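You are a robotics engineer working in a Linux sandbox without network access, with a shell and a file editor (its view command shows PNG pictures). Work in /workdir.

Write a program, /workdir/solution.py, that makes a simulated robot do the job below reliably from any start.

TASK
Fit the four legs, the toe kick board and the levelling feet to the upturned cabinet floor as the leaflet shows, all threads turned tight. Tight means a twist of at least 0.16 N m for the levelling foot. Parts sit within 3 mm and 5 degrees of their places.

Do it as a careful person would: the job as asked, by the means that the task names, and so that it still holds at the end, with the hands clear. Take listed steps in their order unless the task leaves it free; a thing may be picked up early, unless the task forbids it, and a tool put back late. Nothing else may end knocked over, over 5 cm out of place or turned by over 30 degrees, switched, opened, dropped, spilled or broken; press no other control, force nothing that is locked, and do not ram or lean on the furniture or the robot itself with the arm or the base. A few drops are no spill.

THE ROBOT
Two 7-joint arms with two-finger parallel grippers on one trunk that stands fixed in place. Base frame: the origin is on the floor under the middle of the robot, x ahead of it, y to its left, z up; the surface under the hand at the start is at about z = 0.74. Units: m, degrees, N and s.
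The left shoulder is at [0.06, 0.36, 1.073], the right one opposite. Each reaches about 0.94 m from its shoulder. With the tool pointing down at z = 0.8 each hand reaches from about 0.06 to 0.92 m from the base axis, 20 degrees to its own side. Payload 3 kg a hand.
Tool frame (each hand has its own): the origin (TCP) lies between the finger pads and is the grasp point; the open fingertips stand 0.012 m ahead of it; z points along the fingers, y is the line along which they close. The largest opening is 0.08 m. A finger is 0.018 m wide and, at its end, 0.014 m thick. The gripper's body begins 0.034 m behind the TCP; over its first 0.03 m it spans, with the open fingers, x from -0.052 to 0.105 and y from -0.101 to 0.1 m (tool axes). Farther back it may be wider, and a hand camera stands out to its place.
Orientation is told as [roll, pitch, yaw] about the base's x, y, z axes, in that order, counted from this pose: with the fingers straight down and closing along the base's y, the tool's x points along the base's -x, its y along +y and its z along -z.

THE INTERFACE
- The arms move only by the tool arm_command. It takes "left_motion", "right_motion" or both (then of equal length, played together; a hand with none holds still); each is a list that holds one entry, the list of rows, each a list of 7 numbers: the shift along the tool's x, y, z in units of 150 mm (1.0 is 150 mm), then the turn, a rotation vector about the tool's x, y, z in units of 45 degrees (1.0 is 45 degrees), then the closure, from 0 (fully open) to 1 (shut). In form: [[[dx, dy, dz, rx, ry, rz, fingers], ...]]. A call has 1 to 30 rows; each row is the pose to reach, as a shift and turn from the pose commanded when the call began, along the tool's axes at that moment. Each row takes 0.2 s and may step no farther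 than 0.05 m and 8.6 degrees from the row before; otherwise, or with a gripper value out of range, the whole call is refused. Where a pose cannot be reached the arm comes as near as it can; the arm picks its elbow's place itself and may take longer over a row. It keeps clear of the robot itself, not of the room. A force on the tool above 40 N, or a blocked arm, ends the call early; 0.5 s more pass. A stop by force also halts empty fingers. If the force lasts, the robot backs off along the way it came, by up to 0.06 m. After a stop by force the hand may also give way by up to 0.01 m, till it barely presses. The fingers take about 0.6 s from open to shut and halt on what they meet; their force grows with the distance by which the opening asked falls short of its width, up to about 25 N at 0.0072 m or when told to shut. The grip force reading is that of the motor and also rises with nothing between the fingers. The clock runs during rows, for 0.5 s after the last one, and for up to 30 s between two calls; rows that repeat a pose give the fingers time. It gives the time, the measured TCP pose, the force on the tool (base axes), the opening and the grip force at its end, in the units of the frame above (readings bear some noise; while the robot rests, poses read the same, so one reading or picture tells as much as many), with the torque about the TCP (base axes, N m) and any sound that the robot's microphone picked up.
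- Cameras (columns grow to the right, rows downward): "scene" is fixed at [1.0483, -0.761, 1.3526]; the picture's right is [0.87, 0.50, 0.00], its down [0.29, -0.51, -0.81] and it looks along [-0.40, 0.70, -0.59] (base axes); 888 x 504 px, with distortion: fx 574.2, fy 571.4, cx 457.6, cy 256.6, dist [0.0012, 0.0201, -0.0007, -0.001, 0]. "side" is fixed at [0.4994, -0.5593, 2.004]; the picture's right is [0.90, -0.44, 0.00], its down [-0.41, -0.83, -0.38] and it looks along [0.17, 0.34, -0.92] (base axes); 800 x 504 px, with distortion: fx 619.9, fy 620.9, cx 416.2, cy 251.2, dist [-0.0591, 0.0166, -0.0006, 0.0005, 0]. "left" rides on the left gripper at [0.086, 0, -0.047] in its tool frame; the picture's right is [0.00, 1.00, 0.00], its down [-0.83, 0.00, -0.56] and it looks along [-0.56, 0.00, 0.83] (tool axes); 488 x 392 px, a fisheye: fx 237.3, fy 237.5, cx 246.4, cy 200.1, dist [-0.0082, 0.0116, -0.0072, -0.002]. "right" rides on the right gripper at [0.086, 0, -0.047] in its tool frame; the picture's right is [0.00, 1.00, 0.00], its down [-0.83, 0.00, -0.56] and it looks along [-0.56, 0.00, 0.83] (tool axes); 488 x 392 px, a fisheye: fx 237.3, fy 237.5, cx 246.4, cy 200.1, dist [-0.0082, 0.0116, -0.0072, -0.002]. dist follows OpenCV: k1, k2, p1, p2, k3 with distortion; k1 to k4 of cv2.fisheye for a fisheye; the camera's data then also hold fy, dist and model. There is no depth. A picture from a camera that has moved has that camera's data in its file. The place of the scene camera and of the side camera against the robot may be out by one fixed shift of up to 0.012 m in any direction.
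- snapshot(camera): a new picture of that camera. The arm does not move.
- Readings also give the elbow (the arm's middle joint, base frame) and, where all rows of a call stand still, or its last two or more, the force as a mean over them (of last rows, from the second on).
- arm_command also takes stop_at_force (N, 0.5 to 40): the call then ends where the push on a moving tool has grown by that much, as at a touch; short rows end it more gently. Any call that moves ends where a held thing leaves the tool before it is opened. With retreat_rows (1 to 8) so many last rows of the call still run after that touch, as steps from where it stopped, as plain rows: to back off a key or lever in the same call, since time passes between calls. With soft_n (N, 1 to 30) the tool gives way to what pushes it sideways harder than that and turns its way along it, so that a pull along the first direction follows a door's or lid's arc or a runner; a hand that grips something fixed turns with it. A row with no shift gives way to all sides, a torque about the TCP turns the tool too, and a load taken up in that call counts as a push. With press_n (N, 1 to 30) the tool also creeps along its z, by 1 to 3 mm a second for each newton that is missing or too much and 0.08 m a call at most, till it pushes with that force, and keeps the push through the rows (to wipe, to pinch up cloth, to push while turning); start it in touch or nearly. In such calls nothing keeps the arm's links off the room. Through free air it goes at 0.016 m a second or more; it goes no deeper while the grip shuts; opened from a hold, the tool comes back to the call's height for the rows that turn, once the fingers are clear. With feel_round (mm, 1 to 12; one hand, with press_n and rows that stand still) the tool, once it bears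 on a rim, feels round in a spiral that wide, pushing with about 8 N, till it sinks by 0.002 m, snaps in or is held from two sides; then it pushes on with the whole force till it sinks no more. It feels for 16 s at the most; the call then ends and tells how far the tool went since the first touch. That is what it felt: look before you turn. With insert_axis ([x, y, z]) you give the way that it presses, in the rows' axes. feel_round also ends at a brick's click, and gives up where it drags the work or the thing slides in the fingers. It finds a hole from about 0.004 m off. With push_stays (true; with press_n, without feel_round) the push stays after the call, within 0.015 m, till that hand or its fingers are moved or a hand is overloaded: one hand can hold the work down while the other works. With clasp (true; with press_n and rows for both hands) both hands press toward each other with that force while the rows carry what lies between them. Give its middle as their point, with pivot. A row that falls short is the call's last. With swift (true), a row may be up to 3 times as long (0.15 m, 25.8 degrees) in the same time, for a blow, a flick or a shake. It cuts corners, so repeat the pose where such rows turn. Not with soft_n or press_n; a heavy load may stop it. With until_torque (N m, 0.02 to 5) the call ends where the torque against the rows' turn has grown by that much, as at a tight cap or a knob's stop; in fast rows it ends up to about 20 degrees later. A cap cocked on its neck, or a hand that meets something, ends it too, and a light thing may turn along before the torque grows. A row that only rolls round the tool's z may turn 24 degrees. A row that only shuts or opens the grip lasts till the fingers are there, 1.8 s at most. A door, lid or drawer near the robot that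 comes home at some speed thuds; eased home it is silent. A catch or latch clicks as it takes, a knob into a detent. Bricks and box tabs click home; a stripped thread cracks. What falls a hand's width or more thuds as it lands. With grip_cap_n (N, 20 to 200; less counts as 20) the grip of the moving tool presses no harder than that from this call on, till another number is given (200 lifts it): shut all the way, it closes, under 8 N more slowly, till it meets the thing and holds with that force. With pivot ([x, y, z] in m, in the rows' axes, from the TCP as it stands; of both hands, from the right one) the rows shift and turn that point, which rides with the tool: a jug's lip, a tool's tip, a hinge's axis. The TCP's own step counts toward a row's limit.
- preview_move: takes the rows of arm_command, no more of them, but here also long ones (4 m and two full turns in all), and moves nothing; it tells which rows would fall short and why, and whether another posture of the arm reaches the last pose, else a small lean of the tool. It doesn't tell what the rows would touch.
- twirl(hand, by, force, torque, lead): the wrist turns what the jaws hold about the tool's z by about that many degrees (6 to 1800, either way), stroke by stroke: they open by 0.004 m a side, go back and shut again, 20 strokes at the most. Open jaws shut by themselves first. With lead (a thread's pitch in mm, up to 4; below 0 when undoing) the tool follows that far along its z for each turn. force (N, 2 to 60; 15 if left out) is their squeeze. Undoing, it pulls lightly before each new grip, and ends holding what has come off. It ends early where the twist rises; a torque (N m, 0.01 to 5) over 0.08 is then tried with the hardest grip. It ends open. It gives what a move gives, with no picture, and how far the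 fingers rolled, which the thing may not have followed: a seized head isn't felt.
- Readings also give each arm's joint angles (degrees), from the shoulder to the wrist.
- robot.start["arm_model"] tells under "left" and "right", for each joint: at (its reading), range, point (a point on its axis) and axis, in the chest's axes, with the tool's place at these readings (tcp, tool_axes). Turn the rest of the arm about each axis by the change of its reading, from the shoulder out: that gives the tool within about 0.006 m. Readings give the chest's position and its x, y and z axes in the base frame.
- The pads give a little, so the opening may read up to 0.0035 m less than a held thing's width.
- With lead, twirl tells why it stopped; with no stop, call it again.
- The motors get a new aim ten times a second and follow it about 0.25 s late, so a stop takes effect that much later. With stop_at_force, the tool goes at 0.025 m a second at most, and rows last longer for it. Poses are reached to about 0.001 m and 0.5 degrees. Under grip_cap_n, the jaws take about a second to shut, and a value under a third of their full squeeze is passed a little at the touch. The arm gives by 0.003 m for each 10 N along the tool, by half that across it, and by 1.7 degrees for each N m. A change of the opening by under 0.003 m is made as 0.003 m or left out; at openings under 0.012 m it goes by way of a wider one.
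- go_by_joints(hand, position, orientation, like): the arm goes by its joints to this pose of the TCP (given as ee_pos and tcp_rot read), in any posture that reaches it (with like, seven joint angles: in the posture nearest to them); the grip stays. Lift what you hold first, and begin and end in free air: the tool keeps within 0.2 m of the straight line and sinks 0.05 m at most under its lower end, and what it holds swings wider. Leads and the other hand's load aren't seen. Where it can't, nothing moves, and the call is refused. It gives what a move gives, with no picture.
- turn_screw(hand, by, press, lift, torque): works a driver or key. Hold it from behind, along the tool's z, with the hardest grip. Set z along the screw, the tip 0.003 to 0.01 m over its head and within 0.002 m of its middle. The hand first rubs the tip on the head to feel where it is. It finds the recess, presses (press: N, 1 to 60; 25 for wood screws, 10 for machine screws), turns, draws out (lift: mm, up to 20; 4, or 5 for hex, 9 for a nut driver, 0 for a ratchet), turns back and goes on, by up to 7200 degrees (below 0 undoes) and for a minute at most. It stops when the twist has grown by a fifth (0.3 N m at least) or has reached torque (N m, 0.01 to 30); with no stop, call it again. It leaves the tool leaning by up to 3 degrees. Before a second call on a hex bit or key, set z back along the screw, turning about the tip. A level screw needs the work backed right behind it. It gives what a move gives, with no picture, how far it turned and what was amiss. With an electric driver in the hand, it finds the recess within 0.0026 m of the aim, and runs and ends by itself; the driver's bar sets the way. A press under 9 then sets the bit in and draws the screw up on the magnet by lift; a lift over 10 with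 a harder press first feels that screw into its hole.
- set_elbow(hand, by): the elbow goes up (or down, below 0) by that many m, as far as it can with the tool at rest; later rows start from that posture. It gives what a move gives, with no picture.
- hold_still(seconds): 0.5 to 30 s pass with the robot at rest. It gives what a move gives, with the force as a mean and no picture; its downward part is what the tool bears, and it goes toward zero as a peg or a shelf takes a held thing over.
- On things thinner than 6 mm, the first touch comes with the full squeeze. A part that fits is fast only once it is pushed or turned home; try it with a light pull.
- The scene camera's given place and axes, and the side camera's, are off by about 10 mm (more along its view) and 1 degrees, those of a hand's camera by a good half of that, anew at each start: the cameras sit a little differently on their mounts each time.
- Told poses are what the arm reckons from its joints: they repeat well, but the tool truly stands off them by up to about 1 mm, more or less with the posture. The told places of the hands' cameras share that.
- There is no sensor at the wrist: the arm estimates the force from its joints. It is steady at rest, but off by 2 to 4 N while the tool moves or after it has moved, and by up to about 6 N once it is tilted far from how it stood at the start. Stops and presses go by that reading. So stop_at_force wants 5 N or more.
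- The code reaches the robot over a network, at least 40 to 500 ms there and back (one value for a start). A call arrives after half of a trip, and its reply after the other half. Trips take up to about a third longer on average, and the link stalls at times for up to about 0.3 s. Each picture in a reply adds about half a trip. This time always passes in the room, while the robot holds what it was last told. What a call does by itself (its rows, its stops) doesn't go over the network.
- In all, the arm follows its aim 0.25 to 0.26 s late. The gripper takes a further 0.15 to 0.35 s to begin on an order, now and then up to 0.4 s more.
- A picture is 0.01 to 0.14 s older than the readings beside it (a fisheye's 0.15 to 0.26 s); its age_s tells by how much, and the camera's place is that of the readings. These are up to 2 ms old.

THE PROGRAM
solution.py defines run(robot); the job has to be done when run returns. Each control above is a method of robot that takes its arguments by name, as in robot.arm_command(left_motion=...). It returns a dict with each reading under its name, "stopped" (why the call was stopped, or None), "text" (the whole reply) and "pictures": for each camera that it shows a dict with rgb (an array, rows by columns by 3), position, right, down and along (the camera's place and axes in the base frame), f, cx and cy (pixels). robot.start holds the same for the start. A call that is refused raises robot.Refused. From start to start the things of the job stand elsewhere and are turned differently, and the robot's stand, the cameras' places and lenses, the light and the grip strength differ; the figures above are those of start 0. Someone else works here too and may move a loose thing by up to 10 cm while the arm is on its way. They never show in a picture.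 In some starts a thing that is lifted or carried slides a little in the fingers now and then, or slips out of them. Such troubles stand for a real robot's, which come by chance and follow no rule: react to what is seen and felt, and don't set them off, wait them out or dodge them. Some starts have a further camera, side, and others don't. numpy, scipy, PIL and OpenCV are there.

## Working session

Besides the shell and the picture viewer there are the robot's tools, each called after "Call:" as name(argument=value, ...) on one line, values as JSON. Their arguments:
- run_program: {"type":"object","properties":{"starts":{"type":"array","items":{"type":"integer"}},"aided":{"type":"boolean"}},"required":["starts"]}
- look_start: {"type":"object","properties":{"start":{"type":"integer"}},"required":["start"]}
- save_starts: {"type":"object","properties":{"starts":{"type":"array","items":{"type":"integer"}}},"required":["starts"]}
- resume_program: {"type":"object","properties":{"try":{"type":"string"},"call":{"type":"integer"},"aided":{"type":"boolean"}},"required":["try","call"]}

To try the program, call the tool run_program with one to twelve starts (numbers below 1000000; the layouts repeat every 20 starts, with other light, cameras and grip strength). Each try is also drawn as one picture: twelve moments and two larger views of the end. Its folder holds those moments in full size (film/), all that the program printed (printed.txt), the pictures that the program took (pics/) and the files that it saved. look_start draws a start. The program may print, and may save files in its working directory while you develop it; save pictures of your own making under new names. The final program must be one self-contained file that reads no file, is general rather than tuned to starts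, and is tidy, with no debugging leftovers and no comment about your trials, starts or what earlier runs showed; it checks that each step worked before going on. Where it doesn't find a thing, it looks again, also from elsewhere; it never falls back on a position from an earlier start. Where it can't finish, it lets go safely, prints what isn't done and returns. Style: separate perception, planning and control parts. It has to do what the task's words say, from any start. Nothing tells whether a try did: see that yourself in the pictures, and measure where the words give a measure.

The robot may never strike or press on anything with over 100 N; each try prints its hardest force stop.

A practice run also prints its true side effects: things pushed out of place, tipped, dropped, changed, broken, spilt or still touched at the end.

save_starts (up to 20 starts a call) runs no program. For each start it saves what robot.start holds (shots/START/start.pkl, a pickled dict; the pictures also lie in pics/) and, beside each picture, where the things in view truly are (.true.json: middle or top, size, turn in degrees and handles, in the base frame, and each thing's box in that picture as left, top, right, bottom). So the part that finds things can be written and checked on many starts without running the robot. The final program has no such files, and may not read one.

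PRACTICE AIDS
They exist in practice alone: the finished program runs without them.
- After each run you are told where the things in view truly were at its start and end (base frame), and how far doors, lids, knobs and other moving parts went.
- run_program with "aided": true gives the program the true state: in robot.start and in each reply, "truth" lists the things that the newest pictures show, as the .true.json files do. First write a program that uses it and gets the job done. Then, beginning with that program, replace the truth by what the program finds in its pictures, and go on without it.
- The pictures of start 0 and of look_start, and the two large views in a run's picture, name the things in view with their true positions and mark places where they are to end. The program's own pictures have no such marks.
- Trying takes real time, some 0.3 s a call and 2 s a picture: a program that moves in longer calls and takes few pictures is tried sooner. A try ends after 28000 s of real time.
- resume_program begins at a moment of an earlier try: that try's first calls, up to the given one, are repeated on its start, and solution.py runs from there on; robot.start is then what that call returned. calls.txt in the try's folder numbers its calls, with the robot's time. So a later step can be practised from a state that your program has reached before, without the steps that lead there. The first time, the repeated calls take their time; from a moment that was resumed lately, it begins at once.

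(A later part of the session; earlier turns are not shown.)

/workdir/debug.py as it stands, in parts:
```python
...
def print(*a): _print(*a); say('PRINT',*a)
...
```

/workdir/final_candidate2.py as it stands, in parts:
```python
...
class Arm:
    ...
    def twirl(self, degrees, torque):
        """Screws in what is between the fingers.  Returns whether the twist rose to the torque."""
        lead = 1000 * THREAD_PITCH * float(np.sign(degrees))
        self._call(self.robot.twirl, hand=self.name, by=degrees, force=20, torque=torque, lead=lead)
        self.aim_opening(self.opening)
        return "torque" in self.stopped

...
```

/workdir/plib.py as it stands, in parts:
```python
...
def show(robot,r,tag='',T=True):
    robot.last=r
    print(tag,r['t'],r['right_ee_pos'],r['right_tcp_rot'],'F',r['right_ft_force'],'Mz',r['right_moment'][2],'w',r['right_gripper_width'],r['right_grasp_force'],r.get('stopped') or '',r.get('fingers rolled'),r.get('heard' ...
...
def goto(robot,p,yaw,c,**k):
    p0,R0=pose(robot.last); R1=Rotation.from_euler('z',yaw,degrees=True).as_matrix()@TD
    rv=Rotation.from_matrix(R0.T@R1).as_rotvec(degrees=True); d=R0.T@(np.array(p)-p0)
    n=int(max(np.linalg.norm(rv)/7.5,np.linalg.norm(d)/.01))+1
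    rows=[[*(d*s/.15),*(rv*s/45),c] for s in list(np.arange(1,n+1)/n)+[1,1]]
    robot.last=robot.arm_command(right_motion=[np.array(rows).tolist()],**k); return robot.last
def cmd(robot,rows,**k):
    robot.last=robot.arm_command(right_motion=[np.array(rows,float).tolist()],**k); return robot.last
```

```bash
cd /workdir; cat plib.py > solution.py; cat >> solution.py <<'EOF'
def run(robot):
    r=robot.twirl(hand=H,by=318,force=20,torque=.3,lead=4.0); show(robot,r)
EOF
```

```text
(no output)
```

Call:
resume_program(try="038_start134", call=266, aided=true)

```text
start 134: the program ran to its end; ended at 599 s after 2 calls; force stops 0; side effects: none; picture: runs/046_start134/film.png
truly, at the start (base frame, m): cabinet floor middle [0.742, -0.221, 0.76], turned -72.0 degrees; cabinet leg middle [0.655, 0.135, 0.798], turned -90.0 degrees; cabinet leg middle [0.725, 0.135, 0.798], turned -90.0 degrees; cabinet leg middle [0.795, 0.135, 0.798], turned -90.0 degrees; cabinet leg middle [0.865, 0.135, 0.798], turned -90.0 degrees; toe kick board middle [0.76, -0.473, 0.794], turned 180.0 degrees; levelling foot middle [0.655, 0.065, 0.765], turned -90.0 degrees; levelling foot middle [0.725, 0.065, 0.765], turned -90.0 degrees; levelling foot middle [0.795, 0.065, 0.765], turned -90.0 degrees; levelling foot middle [0.865, 0.065, 0.765], turned -90.0 degrees
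truly, at the end (base frame, m): cabinet floor middle [0.695, -0.214, 0.76], turned -90.0 degrees; cabinet leg middle [0.621, -0.319, 0.808], turned -91.0 degrees; cabinet leg middle [0.771, -0.319, 0.808], turned -90.0 degrees; cabinet leg middle [0.62, -0.109, 0.808], turned -90.0 degrees; cabinet leg middle [0.77, -0.108, 0.808], turned -90.0 degrees; toe kick board middle [0.783, -0.213, 0.804], turned -90.0 degrees; levelling foot middle [0.621, -0.319, 0.848], turned -76.0 degrees; levelling foot middle [0.771, -0.319, 0.86], turned -120.0 degrees; levelling foot middle [0.62, -0.109, 0.86], turned -116.0 degrees; levelling foot middle [0.77, -0.108, 0.86], turned -119.0 degrees
 598.4 [0.6225, -0.3203, 0.8681] [-0.4, 0.2, -134.1] F [1.4, 0.4, -0.1] Mz 0.02 w 0.0735 0.1  318.0  [(' leg', [0.621, -0.319, 0.808], -91.0, 0), ('foot', [0.621, -0.319, 0.848], -76.0, 0)]
```

View /workdir/runs/040_start137/film/11_704s.png

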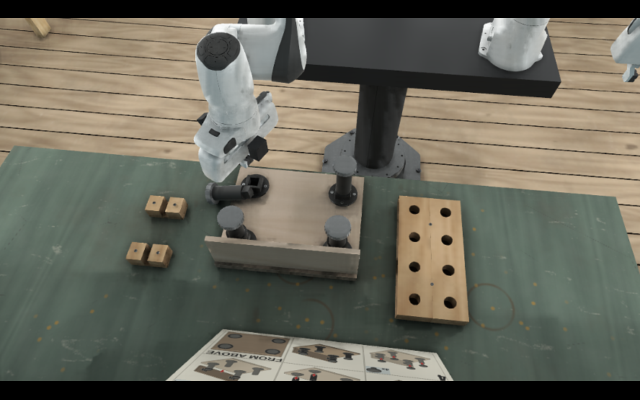

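```bash
cd /workdir && ls runs/038_start136/pics | awk -F_ '$1>=296 && $1<=312' | grep png; ls runs/038_start136/film; sed -n 296,306p runs/038_start136/calls.txt
```

```text
299_left.png
302_left.png
304_left.png
309_left.png
312_left.png
00_0s.png
01_33s.png
02_103s.png
03_137s.png
04_208s.png
05_261s.png
06_369s.png
07_458s.png
08_706s.png
09_904s.png
10_1189s.png
11_1318s.png
296 751.6 s snapshot
297 753.4 s arm_command
298 755.1 s arm_command
299 810.7 s twirl
300 858.4 s twirl
301 860.5 s twirl
302 862.4 s arm_command
303 862.6 s snapshot
304 866.5 s arm_command
305 869.5 s arm_command
306 869.6 s snapshot
```

```bash
cd /workdir; cat >> plib.py <<'EOF'
def brief(robot,tag=''):
    r=robot.last; T=robot.snapshot(camera=H).get('truth',[]); p=r['right_ee_pos']
    s=''
    for t in T:
        if t['name'][-3:] in('leg','oot') and np.hypot(t['centre'][0]-p[0],t['centre'][1]-p[1])<.06 or t['name'][-4:]=='loor':
            s+=' %s(%d %d %d y%d t%d)'%(t['name'][-4:].strip()[0:2],*[round(1000*x) for x in t['centre']],t['yaw'],t['tilt'])
    print(tag,'z%.1f y%.0f F%d,%d,%d Mz%.2f g%.0f'%(p[2]*1e3,r['right_tcp_rot'][2],*np.round(r['right_ft_force']),r['right_moment'][2],r['right_grasp_force']),s,(r.get('stopped') or '')[:25])
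EOF
cat plib.py > solution.py; cat >> solution.py <<'EOF'
def run(robot):
    c=1-.073/.08
    robot.last=robot.twirl(hand=H,by=318,force=20,torque=.3,lead=4.0)
    P=np.array([.6208,-.319,.8665])
    goto(robot,P,-60,c); goto(robot,P,30,c)
    cmd(robot,[[0,0,0,0,0,0,1]],grip_cap_n=20); brief(robot,'shut')
    cmd(robot,[[0,0,0,0,0,a/45,1] for a in (8,16,24,32,32)]); brief(robot,'32')
    for k in range(8):
        cmd(robot,[[0,0,0,0,0,8/45,1]]*2); brief(robot,k)
    cmd(robot,[[0,0,0,0,0,0,c]]); brief(robot,'open')
    goto(robot,P,30,c)
    cmd(robot,[[0,0,0,0,0,0,1]],grip_cap_n=200); brief(robot,'shut')
    for k in range(8):
        cmd(robot,[[0,0,0,0,0,6/45,1]]*2); brief(robot,k)
    cmd(robot,[[0,0,0,0,0,0,c]]); brief(robot,'open')
EOF
```

```text
(no output)
```

Call:
resume_program(try="038_start134", call=266, aided=true)

```text
start 134: the program ran to its end; ended at 645 s after 46 calls; force stops 0; side effects: none; picture: runs/047_start134/film.png
truly, at the start (base frame, m): cabinet floor middle [0.742, -0.221, 0.76], turned -72.0 degrees; cabinet leg middle [0.655, 0.135, 0.798], turned -90.0 degrees; cabinet leg middle [0.725, 0.135, 0.798], turned -90.0 degrees; cabinet leg middle [0.795, 0.135, 0.798], turned -90.0 degrees; cabinet leg middle [0.865, 0.135, 0.798], turned -90.0 degrees; toe kick board middle [0.76, -0.473, 0.794], turned 180.0 degrees; levelling foot middle [0.655, 0.065, 0.765], turned -90.0 degrees; levelling foot middle [0.725, 0.065, 0.765], turned -90.0 degrees; levelling foot middle [0.795, 0.065, 0.765], turned -90.0 degrees; levelling foot middle [0.865, 0.065, 0.765], turned -90.0 degrees
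truly, at the end (base frame, m): cabinet floor middle [0.732, -0.256, 0.76], turned -115.0 degrees; cabinet leg middle [0.619, -0.319, 0.808], turned -118.0 degrees; cabinet leg middle [0.755, -0.383, 0.808], turned -115.0 degrees; cabinet leg middle [0.709, -0.129, 0.808], turned -115.0 degrees; cabinet leg middle [0.845, -0.193, 0.808], turned -115.0 degrees; toe kick board middle [0.812, -0.294, 0.804], turned -115.0 degrees; levelling foot middle [0.619, -0.319, 0.848], turned -148.0 degrees; levelling foot middle [0.755, -0.383, 0.86], turned -146.0 degrees; levelling foot middle [0.709, -0.129, 0.86], turned -142.0 degrees; levelling foot middle [0.845, -0.193, 0.86], turned -145.0 degrees
shut z866.0 y30 F2,0,0 Mz-0.05 g19  lo(695 -214 760 y-90 t0) le(621 -319 808 y-91 t0) fo(621 -319 848 y-76 t0) 
32 z865.9 y-2 F2,2,0 Mz0.12 g19  lo(695 -214 760 y-90 t0) le(621 -319 808 y-92 t0) fo(621 -319 848 y-107 t0) 
0 z865.9 y-10 F1,2,0 Mz0.18 g19  lo(695 -214 760 y-90 t0) le(621 -319 808 y-92 t0) fo(621 -319 848 y-115 t0) 
1 z866.0 y-17 F1,2,1 Mz0.43 g19  lo(695 -214 760 y-90 t0) le(621 -319 808 y-92 t0) fo(621 -319 848 y-122 t0) 
2 z866.5 y-25 F1,2,1 Mz0.54 g17  lo(695 -214 760 y-90 t0) le(621 -319 808 y-92 t0) fo(621 -319 848 y-122 t0) 
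3 z867.2 y-33 F2,3,0 Mz0.42 g19  lo(695 -214 760 y-90 t0) le(621 -319 808 y-92 t0) fo(621 -319 848 y-122 t0) 
4 z867.7 y-41 F4,1,0 Mz0.43 g17  lo(695 -214 760 y-90 t0) le(621 -319 808 y-92 t0) fo(621 -319 848 y-122 t0) 
5 z868.0 y-49 F0,3,4 Mz0.48 g18  lo(695 -214 760 y-90 t0) le(621 -319 808 y-92 t0) fo(621 -319 848 y-122 t0) 
6 z867.9 y-57 F1,0,4 Mz0.45 g17  lo(695 -214 760 y-90 t0) le(621 -319 808 y-92 t0) fo(621 -319 848 y-122 t0) 
7 z867.7 y-65 F0,0,5 Mz0.52 g18  lo(695 -214 760 y-90 t0) le(621 -319 808 y-92 t0) fo(621 -319 848 y-122 t0) 
open z867.7 y-65 F1,1,1 Mz-0.11 g0  lo(695 -214 760 y-90 t0) le(621 -319 808 y-92 t0) fo(621 -319 848 y-122 t0) 
shut z865.1 y29 F1,0,0 Mz0.02 g39  lo(695 -214 760 y-90 t0) le(621 -319 808 y-92 t0) fo(621 -319 848 y-122 t0) 
0 z865.1 y24 F1,3,0 Mz0.51 g39  lo(704 -220 760 y-94 t0) le(621 -319 808 y-97 t0) fo(621 -319 848 y-127 t0) 
1 z865.1 y18 F0,1,0 Mz0.78 g39  lo(710 -226 760 y-98 t0) le(621 -319 808 y-100 t0) fo(621 -319 848 y-130 t0) 
2 z865.1 y12 F0,2,1 Mz0.77 g39  lo(718 -234 760 y-103 t0) le(621 -319 808 y-106 t0) fo(621 -319 848 y-136 t0) 
3 z865.2 y7 F0,1,0 Mz0.97 g39  lo(718 -234 760 y-103 t0) le(621 -319 808 y-106 t0) fo(621 -319 848 y-136 t0) 
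4 z865.3 y0 F0,1,1 Mz1.04 g39  lo(718 -234 760 y-103 t0) le(621 -319 808 y-106 t0) fo(621 -319 848 y-136 t0) 
5 z865.1 y-6 F0,3,1 Mz0.75 g39  lo(721 -239 760 y-106 t0) le(620 -319 808 y-109 t0) fo(620 -319 848 y-139 t0) 
6 z865.5 y-12 F-1,-1,1 Mz0.69 g38  lo(726 -248 760 y-110 t0) le(619 -320 808 y-113 t0) fo(619 -320 848 y-143 t0) 
7 z865.5 y-18 F-1,1,1 Mz0.66 g39  lo(732 -256 760 y-115 t0) le(619 -319 808 y-118 t0) fo(619 -319 848 y-148 t0) 
open z864.6 y-19 F0,1,1 Mz-0.10 g0  lo(732 -256 760 y-115 t0) le(619 -319 808 y-118 t0) fo(619 -319 848 y-148 t0)
```

```bash
cd /workdir; cat plib.py > solution.py; cat >> solution.py <<'EOF'
def run(robot):
    rng=np.random.default_rng(2); c=1-.073/.08; out=[]
    r=robot.twirl(hand=H,by=720,force=20,torque=.08,lead=4.0); robot.last=r; print(r.get('strokes'))
    P=np.array([.6208,-.319,.8665])
    for k in range(70):
        goto(robot,P+[*rng.normal(0,.001,2),rng.uniform(0,.002)],-60,c)
        cmd(robot,[[0,0,0,0,0,0,1]],grip_cap_n=20)
        a=rng.uniform(112,132)
        cmd(robot,[[0,0,0,0,0,-a*s/45,1] for s in np.arange(1,7)/6])
        cmd(robot,[[0,0,0,0,0,0,c]],grip_cap_n=200)
        t=robot.last['t']
        r=robot.last=robot.twirl(hand=H,by=720,force=20,torque=.3,lead=4.0)
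        out.append('%d:%d/%d/%d'%(a,r['t']-t,r['fingers rolled'],r['strokes']))
        if 'torque' not in (r.get('stopped') or ''): show(robot,r,k); break
    print(' '.join(out))
EOF
```

```text
(no output)
```

Call:
resume_program(try="038_start134", call=266, aided=true)

```text
start 134: the program ran to its end; ended at 2441 s after 351 calls; force stops 0; side effects: none; picture: runs/048_start134/film.png
truly, at the start (base frame, m): cabinet floor middle [0.742, -0.221, 0.76], turned -72.0 degrees; cabinet leg middle [0.655, 0.135, 0.798], turned -90.0 degrees; cabinet leg middle [0.725, 0.135, 0.798], turned -90.0 degrees; cabinet leg middle [0.795, 0.135, 0.798], turned -90.0 degrees; cabinet leg middle [0.865, 0.135, 0.798], turned -90.0 degrees; toe kick board middle [0.76, -0.473, 0.794], turned 180.0 degrees; levelling foot middle [0.655, 0.065, 0.765], turned -90.0 degrees; levelling foot middle [0.725, 0.065, 0.765], turned -90.0 degrees; levelling foot middle [0.795, 0.065, 0.765], turned -90.0 degrees; levelling foot middle [0.865, 0.065, 0.765], turned -90.0 degrees
truly, at the end (base frame, m): cabinet floor middle [0.695, -0.213, 0.76], turned -90.0 degrees; cabinet leg middle [0.619, -0.318, 0.808], turned -90.0 degrees; cabinet leg middle [0.77, -0.319, 0.808], turned -90.0 degrees; cabinet leg middle [0.621, -0.108, 0.808], turned -90.0 degrees; cabinet leg middle [0.771, -0.109, 0.808], turned -90.0 degrees; toe kick board middle [0.783, -0.214, 0.804], turned -90.0 degrees; levelling foot middle [0.619, -0.318, 0.848], turned -120.0 degrees; levelling foot middle [0.77, -0.319, 0.86], turned -121.0 degrees; levelling foot middle [0.621, -0.108, 0.86], turned -117.0 degrees; levelling foot middle [0.771, -0.109, 0.86], turned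 -120.0 degrees
5
113:17/121/3 113:17/118/3 115:17/121/3 124:17/116/3 115:17/122/3 127:17/117/3 125:17/116/3 129:18/139/3 120:17/121/3 120:17/122/3 121:17/122/3 116:17/122/3 121:17/121/3 131:18/140/3 115:17/122/3 114:17/121/3 121:17/122/3 130:17/116/3 122:17/122/3 123:17/121/3 127:17/117/3 128:17/116/3 118:17/122/3 122:17/122/3 120:17/121/3 130:17/116/3 123:17/122/3 121:17/122/3 127:17/116/3 113:17/122/3 120:17/122/3 127:17/116/3 131:17/139/3 126:18/117/3 114:17/122/3 116:17/122/3 114:17/121/3 124:17/110/3 121:17/122/3 129:17/139/3 123:17/110/3 131:17/140/3 117:17/121/3 122:17/122/3 126:17/139/3 113:17/118/3 127:17/116/3 126:17/116/3 112:17/117/3 129:17/139/3 115:17/122/3 124:17/110/3 125:17/116/3 129:17/116/3 120:17/122/3 131:17/139/3 116:17/122/3 113:17/121/3 121:17/121/3 119:17/121/3 124:17/110/3 115:17/121/3 117:17/122/3 113:17/118/3 126:17/116/3 127:17/117/3 112:17/117/3 118:17/122/3 117:17/121/3 118:17/122/3
```

```bash
cd /workdir; cat plib.py > solution.py; cat >> solution.py <<'EOF'
def run(robot):
    r=robot.twirl(hand=H,by=720,force=20,torque=.3,lead=3.95); show(robot,r,r.get('strokes'))
EOF
```

```text
(no output)
```

Call:
resume_program(try="038_start134", call=266, aided=true)

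```text
start 134: the program ran to its end; ended at 618 s after 2 calls; force stops 0; side effects: none; picture: runs/049_start134/film.png
truly, at the start (base frame, m): cabinet floor middle [0.742, -0.221, 0.76], turned -72.0 degrees; cabinet leg middle [0.655, 0.135, 0.798], turned -90.0 degrees; cabinet leg middle [0.725, 0.135, 0.798], turned -90.0 degrees; cabinet leg middle [0.795, 0.135, 0.798], turned -90.0 degrees; cabinet leg middle [0.865, 0.135, 0.798], turned -90.0 degrees; toe kick board middle [0.76, -0.473, 0.794], turned 180.0 degrees; levelling foot middle [0.655, 0.065, 0.765], turned -90.0 degrees; levelling foot middle [0.725, 0.065, 0.765], turned -90.0 degrees; levelling foot middle [0.795, 0.065, 0.765], turned -90.0 degrees; levelling foot middle [0.865, 0.065, 0.765], turned -90.0 degrees
truly, at the end (base frame, m): cabinet floor middle [0.695, -0.214, 0.76], turned -90.0 degrees; cabinet leg middle [0.621, -0.319, 0.808], turned -88.0 degrees; cabinet leg middle [0.771, -0.319, 0.808], turned -90.0 degrees; cabinet leg middle [0.62, -0.109, 0.808], turned -90.0 degrees; cabinet leg middle [0.77, -0.108, 0.808], turned -90.0 degrees; toe kick board middle [0.783, -0.213, 0.804], turned -90.0 degrees; levelling foot middle [0.621, -0.319, 0.848], turned -118.0 degrees; levelling foot middle [0.771, -0.319, 0.86], turned -120.0 degrees; levelling foot middle [0.62, -0.109, 0.86], turned -116.0 degrees; levelling foot middle [0.77, -0.108, 0.86], turned -119.0 degrees
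5 617.8 [0.622, -0.3194, 0.8676] [0.8, -0.5, 53.2] F [1.5, 0.1, 0.1] Mz -0.12 w 0.0731 0.1 the twist at the wrist rose to the torque asked for 356.0  [(' leg', [0.621, -0.319, 0.808], -88.0, 0), ('foot', [0.621, -0.319, 0.848], -118.0, 0)]
```

```bash
cd /workdir; cat >> plib.py <<'EOF'
def state(robot):
    p=robot.last['right_ee_pos']; T=robot.snapshot(camera=H).get('truth',[]); o={}
    for t in T:
        if t['name'][-3:] in('leg','oot') and np.hypot(t['centre'][0]-p[0],t['centre'][1]-p[1])<.05 or t['name'][-4:]=='loor': o[t['name'].split()[-1]]=t
    return o
EOF
cat plib.py > solution.py; cat >> solution.py <<'EOF'
def run(robot):
    rng=np.random.default_rng(3); c=1-.073/.08; robot.last=robot.start; n=0
    S=state(robot); zs=[]
    for k in range(75):
        P=np.array([*S['leg']['centre'][:2],S['foot']['centre'][2]+.0185])
        e=rng.normal(0,.0015,2)
        goto(robot,P+[*e,0],100,c)
        cmd(robot,[[0,0,0,0,0,0,1]],grip_cap_n=20)
        a=[24*i for i in [1,2,3,4,5,6,7,7,6,5,4,3,2,1,0,0,1,2,3,4,5,6,7,7,6,5,4,3,2,1]]
        bad=False
        for j in range(3):
            r=cmd(robot,[[0,0,0,0,0,(x-(24 if j else 0))/45,1] for x in ([2*24]+a[2:]+[24] if j else a)][:30]); n+=1
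            if r.get('stopped') or r.get('heard') or abs(r['right_gripper_width']-.049)>.003: bad=True; break
        S2=state(robot)
        if bad or 'leg' not in S2 or S2['leg']['centre'][2]>.8115:
            show(robot,r,f'EVENT {k} {j} e{np.round(e*1e3,1)}')
            cmd(robot,[[0,0,0,0,0,0,c]]); S2=state(robot); brief(robot,'open')
            if 'leg' not in S2 or S2['leg']['centre'][2]>.81: break
        else:
            cmd(robot,[[0,0,0,0,0,-24/45,1]]); cmd(robot,[[0,0,0,0,0,0,c]])
        zs.append('%d/%d'%(round(S2['leg']['centre'][2]*1e3)-808,S2['leg']['tilt'])); S=S2
    print(n,' '.join(zs))
EOF
```

```text
(no output)
```

Call:
resume_program(try="038_start134", call=266, aided=true)

```text
start 134: the program ran to its end; ended at 1471 s after 273 calls; force stops 0; side effects: none; picture: runs/050_start134/film.png
truly, at the start (base frame, m): cabinet floor middle [0.742, -0.221, 0.76], turned -72.0 degrees; cabinet leg middle [0.655, 0.135, 0.798], turned -90.0 degrees; cabinet leg middle [0.725, 0.135, 0.798], turned -90.0 degrees; cabinet leg middle [0.795, 0.135, 0.798], turned -90.0 degrees; cabinet leg middle [0.865, 0.135, 0.798], turned -90.0 degrees; toe kick board middle [0.76, -0.473, 0.794], turned 180.0 degrees; levelling foot middle [0.655, 0.065, 0.765], turned -90.0 degrees; levelling foot middle [0.725, 0.065, 0.765], turned -90.0 degrees; levelling foot middle [0.795, 0.065, 0.765], turned -90.0 degrees; levelling foot middle [0.865, 0.065, 0.765], turned -90.0 degrees
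truly, at the end (base frame, m): cabinet floor middle [0.689, -0.218, 0.76], turned -90.0 degrees; cabinet leg middle [0.903, 0.009, 0.76], turned 95.0 degrees; cabinet leg middle [0.764, -0.324, 0.808], turned -90.0 degrees; cabinet leg middle [0.614, -0.113, 0.808], turned -90.0 degrees; cabinet leg middle [0.764, -0.113, 0.808], turned -90.0 degrees; toe kick board middle [0.776, -0.219, 0.804], turned -90.0 degrees; levelling foot middle [0.946, 0.018, 0.764], turned 68.0 degrees; levelling foot middle [0.764, -0.324, 0.86], turned -121.0 degrees; levelling foot middle [0.614, -0.113, 0.86], turned -116.0 degrees; levelling foot middle [0.764, -0.113, 0.86], turned -120.0 degrees
EVENT 33 0 e[1.1 1.7] 1467.5 [0.6112, -0.3185, 0.8686] [0.8, 0.4, 76.1] F [0.0, 1.5, -0.4] Mz -0.02 w 0.0 0.0  None  []
open z868.6 y76 F0,1,0 Mz0.04 g0  lo(689 -218 760 y-90 t0) 
100 1/2 0/1 0/0 0/2 0/1 0/1 0/1 1/2 0/1 0/1 0/1 0/1 0/0 0/1 0/0 1/0 0/0 0/1 0/2 0/1 0/1 0/0 0/1 0/1 0/0 0/0 0/0 0/1 0/1 0/0 0/1 0/1 0/2
```

```bash
cd /workdir; cat plib.py > solution.py; cat >> solution.py <<'EOF'
def run(robot):
    c=1-.02/.08; robot.last=robot.start; P=np.array([.6208,-.319,.887])
    goto(robot,P+[0,0,.005],100,1-.073/.08); goto(robot,P,100,c); brief(robot,'above')
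    def stroke(n,F,step=24):
        cmd(robot,[[0,0,0,0,0,0,c]]*4,press_n=F); brief(robot,'press%d t%.0f'%(F,robot.last['t']))
        cmd(robot,[[0,0,0,0,0,step*i/45,c] for i in range(1,n+1)],press_n=F); brief(robot,' roll%d t%.0f'%(n*step,robot.last['t']))
        cmd(robot,[[0,0,-.005/.15,0,0,0,c]]); cmd(robot,[[0,0,0,0,0,-24*i/45,c] for i in range(1,n*step//24+1)]); brief(robot,' back')
    stroke(10,10); stroke(8,10); stroke(6,20,8); stroke(6,30,8)
EOF
```

```text
(no output)
```

Call:
resume_program(try="038_start134", call=266, aided=true)

```text
start 134: the program ran to its end; ended at 614 s after 31 calls; force stops 1, the hardest at 51 N; side effects: cl foot1 is still touched; picture: runs/051_start134/film.png
truly, at the start (base frame, m): cabinet floor middle [0.742, -0.221, 0.76], turned -72.0 degrees; cabinet leg middle [0.655, 0.135, 0.798], turned -90.0 degrees; cabinet leg middle [0.725, 0.135, 0.798], turned -90.0 degrees; cabinet leg middle [0.795, 0.135, 0.798], turned -90.0 degrees; cabinet leg middle [0.865, 0.135, 0.798], turned -90.0 degrees; toe kick board middle [0.76, -0.473, 0.794], turned 180.0 degrees; levelling foot middle [0.655, 0.065, 0.765], turned -90.0 degrees; levelling foot middle [0.725, 0.065, 0.765], turned -90.0 degrees; levelling foot middle [0.795, 0.065, 0.765], turned -90.0 degrees; levelling foot middle [0.865, 0.065, 0.765], turned -90.0 degrees
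truly, at the end (base frame, m): cabinet floor middle [0.695, -0.214, 0.76], turned -90.0 degrees; cabinet leg middle [0.621, -0.319, 0.808], turned -88.0 degrees; cabinet leg middle [0.771, -0.319, 0.808], turned -90.0 degrees; cabinet leg middle [0.62, -0.109, 0.808], turned -90.0 degrees; cabinet leg middle [0.77, -0.108, 0.808], turned -90.0 degrees; toe kick board middle [0.784, -0.213, 0.804], turned -90.0 degrees; levelling foot middle [0.621, -0.32, 0.848], turned -87.0 degrees; levelling foot middle [0.771, -0.319, 0.86], turned -120.0 degrees; levelling foot middle [0.62, -0.109, 0.86], turned -116.0 degrees; levelling foot middle [0.77, -0.108, 0.86], turned -119.0 degrees
above z887.0 y100 F0,0,1 Mz0.02 g0  lo(695 -214 760 y-90 t0) le(621 -319 808 y-91 t0) fo(621 -319 852 y-119 t0) 
press10 t584 z882.3 y100 F0,-1,9 Mz-0.15 g1  lo(695 -214 760 y-90 t0) le(621 -319 808 y-91 t0) fo(621 -319 852 y-119 t0) 
 roll240 t588 z880.6 y-130 F0,0,5 Mz-0.08 g1  lo(695 -214 760 y-90 t0) le(621 -319 808 y-90 t1) fo(621 -320 849 y9 t1) stopped in row 10 (right 
 back z884.4 y110 F1,0,0 Mz0.04 g0  lo(695 -214 760 y-90 t0) le(621 -319 808 y-90 t0) fo(621 -319 849 y9 t0) 
press10 t594 z879.7 y110 F-2,0,10 Mz0.02 g2  lo(695 -214 760 y-90 t0) le(621 -319 808 y-90 t0) fo(621 -319 849 y9 t0) 
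 roll192 t597 z878.9 y-82 F2,4,9 Mz0.07 g1  lo(695 -214 760 y-90 t0) le(620 -320 808 y-91 t2) fo(620 -321 848 y-107 t2) 
 back z878.7 y110 F1,0,0 Mz-0.02 g0  lo(695 -214 760 y-90 t0) le(621 -319 808 y-88 t0) fo(621 -319 848 y-104 t0) 
press20 t602 z878.3 y110 F-4,-1,18 Mz-0.10 g0  lo(695 -214 760 y-90 t0) le(621 -319 808 y-88 t0) fo(621 -319 848 y-104 t0) 
 roll48 t605 z878.1 y62 F6,-2,18 Mz0.13 g2  lo(695 -214 760 y-90 t0) le(621 -319 808 y-92 t0) fo(621 -319 848 y-119 t0) 
 back z878.4 y110 F-2,2,10 Mz0.03 g1  lo(695 -214 760 y-90 t0) le(621 -320 808 y-88 t1) fo(621 -320 848 y-111 t1) 
press30 t609 z878.3 y110 F-6,3,31 Mz-0.01 g3  lo(695 -214 760 y-90 t0) le(621 -320 808 y-88 t1) fo(622 -320 848 y-111 t1) 
 roll48 t611 z878.0 y63 F4,-4,29 Mz0.37 g0  lo(695 -214 760 y-90 t0) le(621 -319 808 y-92 t0) fo(621 -319 848 y-122 t0) 
 back z878.6 y110 F2,3,21 Mz-0.01 g0  lo(695 -214 760 y-90 t0) le(621 -319 808 y-88 t1) fo(621 -320 848 y-87 t1)
```

```bash
cd /workdir; cat plib.py > solution.py; cat >> solution.py <<'EOF'
def run(robot):
    robot.last=robot.start; P=np.array([.6208,-.319,.887]); c=1-.073/.08
    goto(robot,P+[0,0,.005],150,c); print([l for l in robot.last['text'].split('\n') if 'allow' in l],[k for k in robot.last if 'allow' in k],robot.last['right_joint angles'])
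    def stroke(w,n,F,step=24):
        c=1-w/80
        goto(robot,P,150,c); m0=robot.last['right_moment'][2]
        cmd(robot,[[0,0,0,0,0,0,c]]*4,press_n=F); m1=robot.last['right_moment'][2]; t=robot.last['t']
        cmd(robot,[[0,0,0,0,0,step*i/45,c] for i in range(1,n+1)],press_n=F); brief(robot,'w%d F%d roll%d dt%.1f m0 %.2f m1 %.2f'%(w,F,n*step,robot.last['t']-t,m0,m1))
        h=robot.hold_still(seconds=.5)['right_moment'][2]
        cmd(robot,[[0,0,-(.006+F*.0003)/.15,0,0,0,c]]); brief(robot,'   held %.2f up m %.2f'%(h,robot.last['right_moment'][2]))
    stroke(36,10,12); stroke(36,10,12); stroke(36,5,12,8); stroke(36,5,16,8); stroke(36,5,20,8); stroke(40,5,20,8); stroke(30,5,20,8); stroke(36,5,25,8)
EOF
```

```text
(no output)
```

Call:
resume_program(try="038_start134", call=266, aided=true)

```text
start 134: the program ran to its end; ended at 640 s after 57 calls; force stops 0; side effects: none; picture: runs/052_start134/film.png
truly, at the start (base frame, m): cabinet floor middle [0.742, -0.221, 0.76], turned -72.0 degrees; cabinet leg middle [0.655, 0.135, 0.798], turned -90.0 degrees; cabinet leg middle [0.725, 0.135, 0.798], turned -90.0 degrees; cabinet leg middle [0.795, 0.135, 0.798], turned -90.0 degrees; cabinet leg middle [0.865, 0.135, 0.798], turned -90.0 degrees; toe kick board middle [0.76, -0.473, 0.794], turned 180.0 degrees; levelling foot middle [0.655, 0.065, 0.765], turned -90.0 degrees; levelling foot middle [0.725, 0.065, 0.765], turned -90.0 degrees; levelling foot middle [0.795, 0.065, 0.765], turned -90.0 degrees; levelling foot middle [0.865, 0.065, 0.765], turned -90.0 degrees
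truly, at the end (base frame, m): cabinet floor middle [0.696, -0.214, 0.76], turned -90.0 degrees; cabinet leg middle [0.621, -0.319, 0.808], turned -91.0 degrees; cabinet leg middle [0.771, -0.319, 0.808], turned -90.0 degrees; cabinet leg middle [0.62, -0.109, 0.808], turned -90.0 degrees; cabinet leg middle [0.77, -0.108, 0.808], turned -89.0 degrees; toe kick board middle [0.784, -0.213, 0.804], turned -90.0 degrees; levelling foot middle [0.621, -0.319, 0.849], turned 0.0 degrees; levelling foot middle [0.771, -0.319, 0.86], turned -120.0 degrees; levelling foot middle [0.62, -0.109, 0.86], turned -116.0 degrees; levelling foot middle [0.77, -0.108, 0.86], turned -119.0 degrees
["right joints allow a turn about the tool's z of: [270.0, -100.0]"] ["right joints allow a turn about the tool's z of"] [-26.9, 20.1, 31.1, 124.4, -16.7, 39.3, -134.5]
w36 F12 roll240 dt3.6 m0 -0.13 m1 0.04 z879.2 y-90 F-3,0,12 Mz-0.13 g1  lo(695 -214 760 y-90 t0) le(621 -319 808 y-92 t0) fo(621 -319 849 y0 t0) 
   held -0.13 up m -0.13 z883.6 y-90 F0,0,0 Mz-0.13 g0  lo(695 -214 760 y-90 t0) le(621 -319 808 y-91 t0) fo(621 -319 849 y0 t0) 
w36 F12 roll240 dt0.9 m0 -0.01 m1 -0.06 z879.4 y-159 F-1,1,12 Mz-0.05 g0  lo(695 -214 760 y-90 t0) le(621 -319 808 y-91 t0) fo(621 -319 849 y0 t0) 
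   held -0.03 up m 0.03 z885.5 y-159 F0,0,0 Mz0.03 g0  lo(695 -214 760 y-90 t0) le(621 -319 808 y-91 t0) fo(621 -319 849 y0 t0) 
w36 F12 roll40 dt0.9 m0 -0.11 m1 0.01 z879.1 y-159 F-2,1,12 Mz0.02 g0  lo(695 -214 760 y-90 t0) le(621 -319 808 y-91 t0) fo(621 -319 849 y1 t0) 
   held 0.02 up m 0.10 z883.8 y-159 F0,1,0 Mz0.10 g0  lo(695 -214 760 y-90 t0) le(621 -319 808 y-91 t0) fo(621 -319 849 y0 t0) 
w36 F16 roll40 dt0.9 m0 0.09 m1 -0.04 z879.3 y-159 F-3,1,17 Mz-0.02 g0  lo(695 -214 760 y-90 t0) le(621 -319 808 y-91 t0) fo(621 -319 849 y1 t0) 
   held -0.01 up m 0.11 z883.4 y-159 F0,1,0 Mz0.11 g0  lo(695 -214 760 y-90 t0) le(621 -319 808 y-91 t0) fo(621 -319 849 y1 t0) 
w36 F20 roll40 dt1.0 m0 0.11 m1 -0.02 z879.1 y-159 F-3,1,20 Mz-0.02 g0  lo(695 -214 760 y-90 t0) le(621 -319 808 y-91 t0) fo(621 -319 849 y1 t0) 
   held -0.02 up m -0.06 z882.3 y-159 F0,1,0 Mz-0.06 g0  lo(695 -214 760 y-90 t0) le(621 -319 808 y-91 t0) fo(621 -319 849 y1 t0) 
w40 F20 roll40 dt0.9 m0 -0.07 m1 -0.04 z878.9 y-160 F-2,1,19 Mz-0.02 g0  lo(695 -214 760 y-90 t0) le(621 -319 808 y-91 t0) fo(621 -319 849 y1 t0) 
   held -0.01 up m 0.00 z882.1 y-160 F1,1,1 Mz0.00 g0  lo(695 -214 760 y-90 t0) le(621 -319 808 y-91 t0) fo(621 -319 849 y1 t0) 
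w30 F20 roll40 dt0.9 m0 0.02 m1 0.07 z879.4 y-160 F-3,2,21 Mz0.08 g0  lo(696 -214 760 y-90 t0) le(621 -319 808 y-91 t0) fo(621 -319 849 y1 t0) 
   held 0.09 up m -0.05 z882.0 y-160 F1,1,0 Mz-0.05 g0  lo(696 -214 760 y-90 t0) le(621 -319 808 y-91 t0) fo(621 -319 849 y1 t0) 
w36 F25 roll40 dt0.9 m0 0.09 m1 -0.07 z879.2 y-160 F0,3,24 Mz-0.09 g0  lo(696 -214 760 y-90 t0) le(621 -319 808 y-91 t0) fo(621 -319 849 y1 t0) 
   held -0.08 up m 0.03 z881.2 y-160 F1,1,0 Mz0.03 g0  lo(696 -214 760 y-90 t0) le(621 -319 808 y-91 t0) fo(621 -319 849 y0 t0)
```

```bash
cd /workdir && head -c 1200 runs/052_start134/printed.txt
```

```text
["right joints allow a turn about the tool's z of: [270.0, -100.0]"] ["right joints allow a turn about the tool's z of"] [-26.9, 20.1, 31.1, 124.4, -16.7, 39.3, -134.5]
w36 F12 roll240 dt3.6 m0 -0.13 m1 0.04 z879.2 y-90 F-3,0,12 Mz-0.13 g1  lo(695 -214 760 y-90 t0) le(621 -319 808 y-92 t0) fo(621 -319 849 y0 t0) 
   held -0.13 up m -0.13 z883.6 y-90 F0,0,0 Mz-0.13 g0  lo(695 -214 760 y-90 t0) le(621 -319 808 y-91 t0) fo(621 -319 849 y0 t0) 
w36 F12 roll240 dt0.9 m0 -0.01 m1 -0.06 z879.4 y-159 F-1,1,12 Mz-0.05 g0  lo(695 -214 760 y-90 t0) le(621 -319 808 y-91 t0) fo(621 -319 849 y0 t0) 
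   held -0.03 up m 0.03 z885.5 y-159 F0,0,0 Mz0.03 g0  lo(695 -214 760 y-90 t0) le(621 -319 808 y-91 t0) fo(621 -319 849 y0 t0) 
w36 F12 roll40 dt0.9 m0 -0.11 m1 0.01 z879.1 y-159 F-2,1,12 Mz0.02 g0  lo(695 -214 760 y-90 t0) le(621 -319 808 y-91 t0) fo(621 -319 849 y1 t0) 
   held 0.02 up m 0.10 z883.8 y-159 F0,1,0 Mz0.10 g0  lo(695 -214 760 y-90 t0) le(621 -319 808 y-91 t0) fo(621 -319 849 y0 t0) 
w36 F16 roll40 dt0.9 m0 0.09 m1 -0.04 z879.3 y-159 F-3,1,17 Mz-0.02 g0  lo(695 -214 760 y-90 t0) le(621 -319 808 y-91 t0) fo(621 -319 849 y1 t0) 
   held -0.01 up m 0.11 z883.4 y-159 F0,1,0 Mz0.11 g0  lo(6
```

```bash
cd /workdir && cat plib.py > solution.py; cat >> solution.py <<'EOF'
def run(robot):
    robot.last=robot.start; P=np.array([.6208,-.319,.887]); c=1-.073/.08
    goto(robot,P+[0,0,.005],150,c)
    def stroke(w,n,F,step=24,reps=1):
        c=1-w/80
        goto(robot,P,150,c); ms=[]
        cmd(robot,[[0,0,0,0,0,0,c]]*4,press_n=F); t=robot.last['t']
        for _ in range(reps):
            cmd(robot,[[0,0,0,0,0,step*i/45,c] for i in range(1,n+1)],press_n=F); ms.append(robot.last['right_moment'][2])
        brief(robot,'w%d F%d roll%d dt%.1f %s'%(w,F,n*step*reps,robot.last['t']-t,ms))
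        cmd(robot,[[0,0,-(.006+F*.0003)/.15,0,0,0,c]])
        cmd(robot,[[0,0,0,0,0,-n*step*reps*i/10/45,c] for i in range(1,11)])
    stroke(36,10,12); stroke(36,10,12)
    for w,F in ((36,12),(36,16),(36,20),(40,20),(30,20),(36,25)): stroke(w,2,F,5,6)
    brief(robot,'end')
EOF
```

```text
(no output)
```

Call:
resume_program(try="038_start134", call=266, aided=true)

```text
start 134: the program ran to its end; ended at 686 s after 80 calls; force stops 0; side effects: none; picture: runs/053_start134/film.png
truly, at the start (base frame, m): cabinet floor middle [0.742, -0.221, 0.76], turned -72.0 degrees; cabinet leg middle [0.655, 0.135, 0.798], turned -90.0 degrees; cabinet leg middle [0.725, 0.135, 0.798], turned -90.0 degrees; cabinet leg middle [0.795, 0.135, 0.798], turned -90.0 degrees; cabinet leg middle [0.865, 0.135, 0.798], turned -90.0 degrees; toe kick board middle [0.76, -0.473, 0.794], turned 180.0 degrees; levelling foot middle [0.655, 0.065, 0.765], turned -90.0 degrees; levelling foot middle [0.725, 0.065, 0.765], turned -90.0 degrees; levelling foot middle [0.795, 0.065, 0.765], turned -90.0 degrees; levelling foot middle [0.865, 0.065, 0.765], turned -90.0 degrees
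truly, at the end (base frame, m): cabinet floor middle [0.695, -0.213, 0.76], turned -90.0 degrees; cabinet leg middle [0.621, -0.318, 0.808], turned -90.0 degrees; cabinet leg middle [0.771, -0.318, 0.808], turned -90.0 degrees; cabinet leg middle [0.62, -0.108, 0.808], turned -90.0 degrees; cabinet leg middle [0.77, -0.108, 0.808], turned -90.0 degrees; toe kick board middle [0.783, -0.213, 0.804], turned -90.0 degrees; levelling foot middle [0.621, -0.318, 0.848], turned -120.0 degrees; levelling foot middle [0.771, -0.318, 0.86], turned -120.0 degrees; levelling foot middle [0.62, -0.108, 0.86], turned -117.0 degrees; levelling foot middle [0.77, -0.108, 0.86], turned -120.0 degrees
w36 F12 roll240 dt3.6 [-0.05] z879.2 y-90 F0,1,11 Mz-0.05 g0  lo(695 -214 760 y-90 t0) le(621 -319 808 y-91 t0) fo(621 -319 849 y1 t0) 
w36 F12 roll240 dt3.7 [0.07] z878.0 y-90 F2,-2,12 Mz0.07 g0  lo(695 -214 760 y-90 t0) le(621 -319 808 y-92 t0) fo(621 -319 848 y-121 t0) 
w36 F12 roll60 dt6.7 [0.08, 0.09, 0.17, 0.2, 0.17, 0.09] z878.0 y90 F2,-2,14 Mz0.09 g0  lo(695 -214 760 y-90 t0) le(621 -319 808 y-92 t1) fo(620 -318 848 y-121 t1) 
w36 F16 roll60 dt7.1 [0.13, 0.16, 0.12, 0.12, 0.12, 0.14] z878.3 y90 F2,-2,14 Mz0.14 g0  lo(695 -214 760 y-90 t0) le(620 -318 808 y-92 t2) fo(619 -318 848 y-122 t2) 
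w36 F20 roll60 dt6.7 [0.13, 0.12, 0.17, 0.29, 0.21, 0.37] z877.8 y90 F0,-5,22 Mz0.37 g1  lo(695 -213 760 y-90 t0) le(620 -318 808 y-92 t1) fo(620 -317 848 y-122 t1) 
w40 F20 roll60 dt6.9 [0.2, 0.16, 0.04, 0.22, 0.42, 0.19] z878.2 y90 F-3,-4,22 Mz0.19 g2  lo(695 -213 760 y-90 t0) le(621 -317 809 y-92 t3) fo(621 -315 848 y-122 t3) 
w30 F20 roll60 dt6.8 [0.19, 0.31, 0.21, 0.21, 0.1, 0.02] z877.9 y90 F0,-4,20 Mz0.02 g0  lo(695 -213 760 y-90 t0) le(621 -318 808 y-92 t1) fo(620 -318 848 y-122 t1) 
w36 F25 roll60 dt6.9 [0.21, 0.23, 0.22, 0.25, 0.19, 0.34] z878.5 y90 F1,-7,25 Mz0.34 g1  lo(695 -213 760 y-90 t0) le(620 -317 809 y-92 t3) fo(619 -315 848 y-122 t3) 
end z879.4 y150 F1,0,0 Mz-0.13 g0  lo(695 -213 760 y-90 t0) le(621 -318 808 y-90 t0) fo(621 -318 848 y-120 t0)
```

```bash
cd /workdir; cat plib.py > solution.py; cat >> solution.py <<'EOF'
def run(robot):
    rng=np.random.default_rng(3); c=1-.036/.08; robot.last=robot.start; n=0
    S=state(robot); zs=[]
    goto(robot,[.6208,-.319,.892],150,1-.073/.08)
    for k in range(60):
        P=np.array([*S['leg']['centre'][:2],.889])
        e=rng.normal(0,.001,2)
        goto(robot,P+[*e,0],150,c)
        cmd(robot,[[0,0,0,0,0,0,c]]*4,press_n=12)
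        a=[24*i for i in [1,2,3,4,5,6,7,7,6,5,4,3,2,1,0,1,2,3,4,5,6,7,7,6,5,4,3,2,1,0]]
        for j in range(5):
            r=cmd(robot,[[0,0,0,0,0,x/45,c] for x in a],press_n=12); n+=1
            if r.get('stopped') or r.get('heard'): show(robot,r,f'EVENT {k} {j} e{np.round(e*1e3,1)}'); break
        S2=state(robot)
        cmd(robot,[[0,0,-.01/.15,0,0,0,c]])
        if 'leg' not in S2 or S2['leg']['centre'][2]>.8115:
            brief(robot,'LOST?'); S2=state(robot)
            if 'leg' not in S2 or S2['leg']['centre'][2]>.81: break
        zs.append('%d/%d'%(round(S2['foot']['centre'][2]*1e3)-848,S2['leg']['tilt'])); S=S2
    print(n,' '.join(zs))
EOF
```

```text
(no output)
```

Call:
resume_program(try="038_start134", call=266, aided=true)

```text
start 134: the program ran to its end; ended at 3613 s after 542 calls; force stops 0; side effects: none; picture: runs/054_start134/film.png
truly, at the start (base frame, m): cabinet floor middle [0.742, -0.221, 0.76], turned -72.0 degrees; cabinet leg middle [0.655, 0.135, 0.798], turned -90.0 degrees; cabinet leg middle [0.725, 0.135, 0.798], turned -90.0 degrees; cabinet leg middle [0.795, 0.135, 0.798], turned -90.0 degrees; cabinet leg middle [0.865, 0.135, 0.798], turned -90.0 degrees; toe kick board middle [0.76, -0.473, 0.794], turned 180.0 degrees; levelling foot middle [0.655, 0.065, 0.765], turned -90.0 degrees; levelling foot middle [0.725, 0.065, 0.765], turned -90.0 degrees; levelling foot middle [0.795, 0.065, 0.765], turned -90.0 degrees; levelling foot middle [0.865, 0.065, 0.765], turned -90.0 degrees
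truly, at the end (base frame, m): cabinet floor middle [0.712, -0.218, 0.76], turned -86.0 degrees; cabinet leg middle [0.644, -0.328, 0.808], turned -86.0 degrees; cabinet leg middle [0.793, -0.318, 0.808], turned -87.0 degrees; cabinet leg middle [0.631, -0.117, 0.808], turned -86.0 degrees; cabinet leg middle [0.781, -0.109, 0.808], turned -87.0 degrees; toe kick board middle [0.8, -0.212, 0.804], turned -87.0 degrees; levelling foot middle [0.644, -0.328, 0.853], turned -5.0 degrees; levelling foot middle [0.793, -0.318, 0.86], turned -117.0 degrees; levelling foot middle [0.631, -0.117, 0.86], turned -113.0 degrees; levelling foot middle [0.781, -0.109, 0.86], turned -116.0 degrees
300 4/3 4/1 4/4 3/1 3/2 3/1 3/1 3/0 3/1 3/2 3/1 3/0 3/0 4/5 4/2 3/0 3/1 3/1 3/0 3/1 3/1 3/0 3/1 3/2 4/2 4/4 4/1 4/1 4/4 5/4 5/4 4/1 4/0 4/1 4/0 4/2 4/5 4/5 6/4 5/4 5/5 5/6 5/4 4/1 4/4 4/1 4/1 4/2 4/2 4/1 4/1 4/1 4/0 4/1 4/2 5/2 5/0 5/0 5/1 5/1
```

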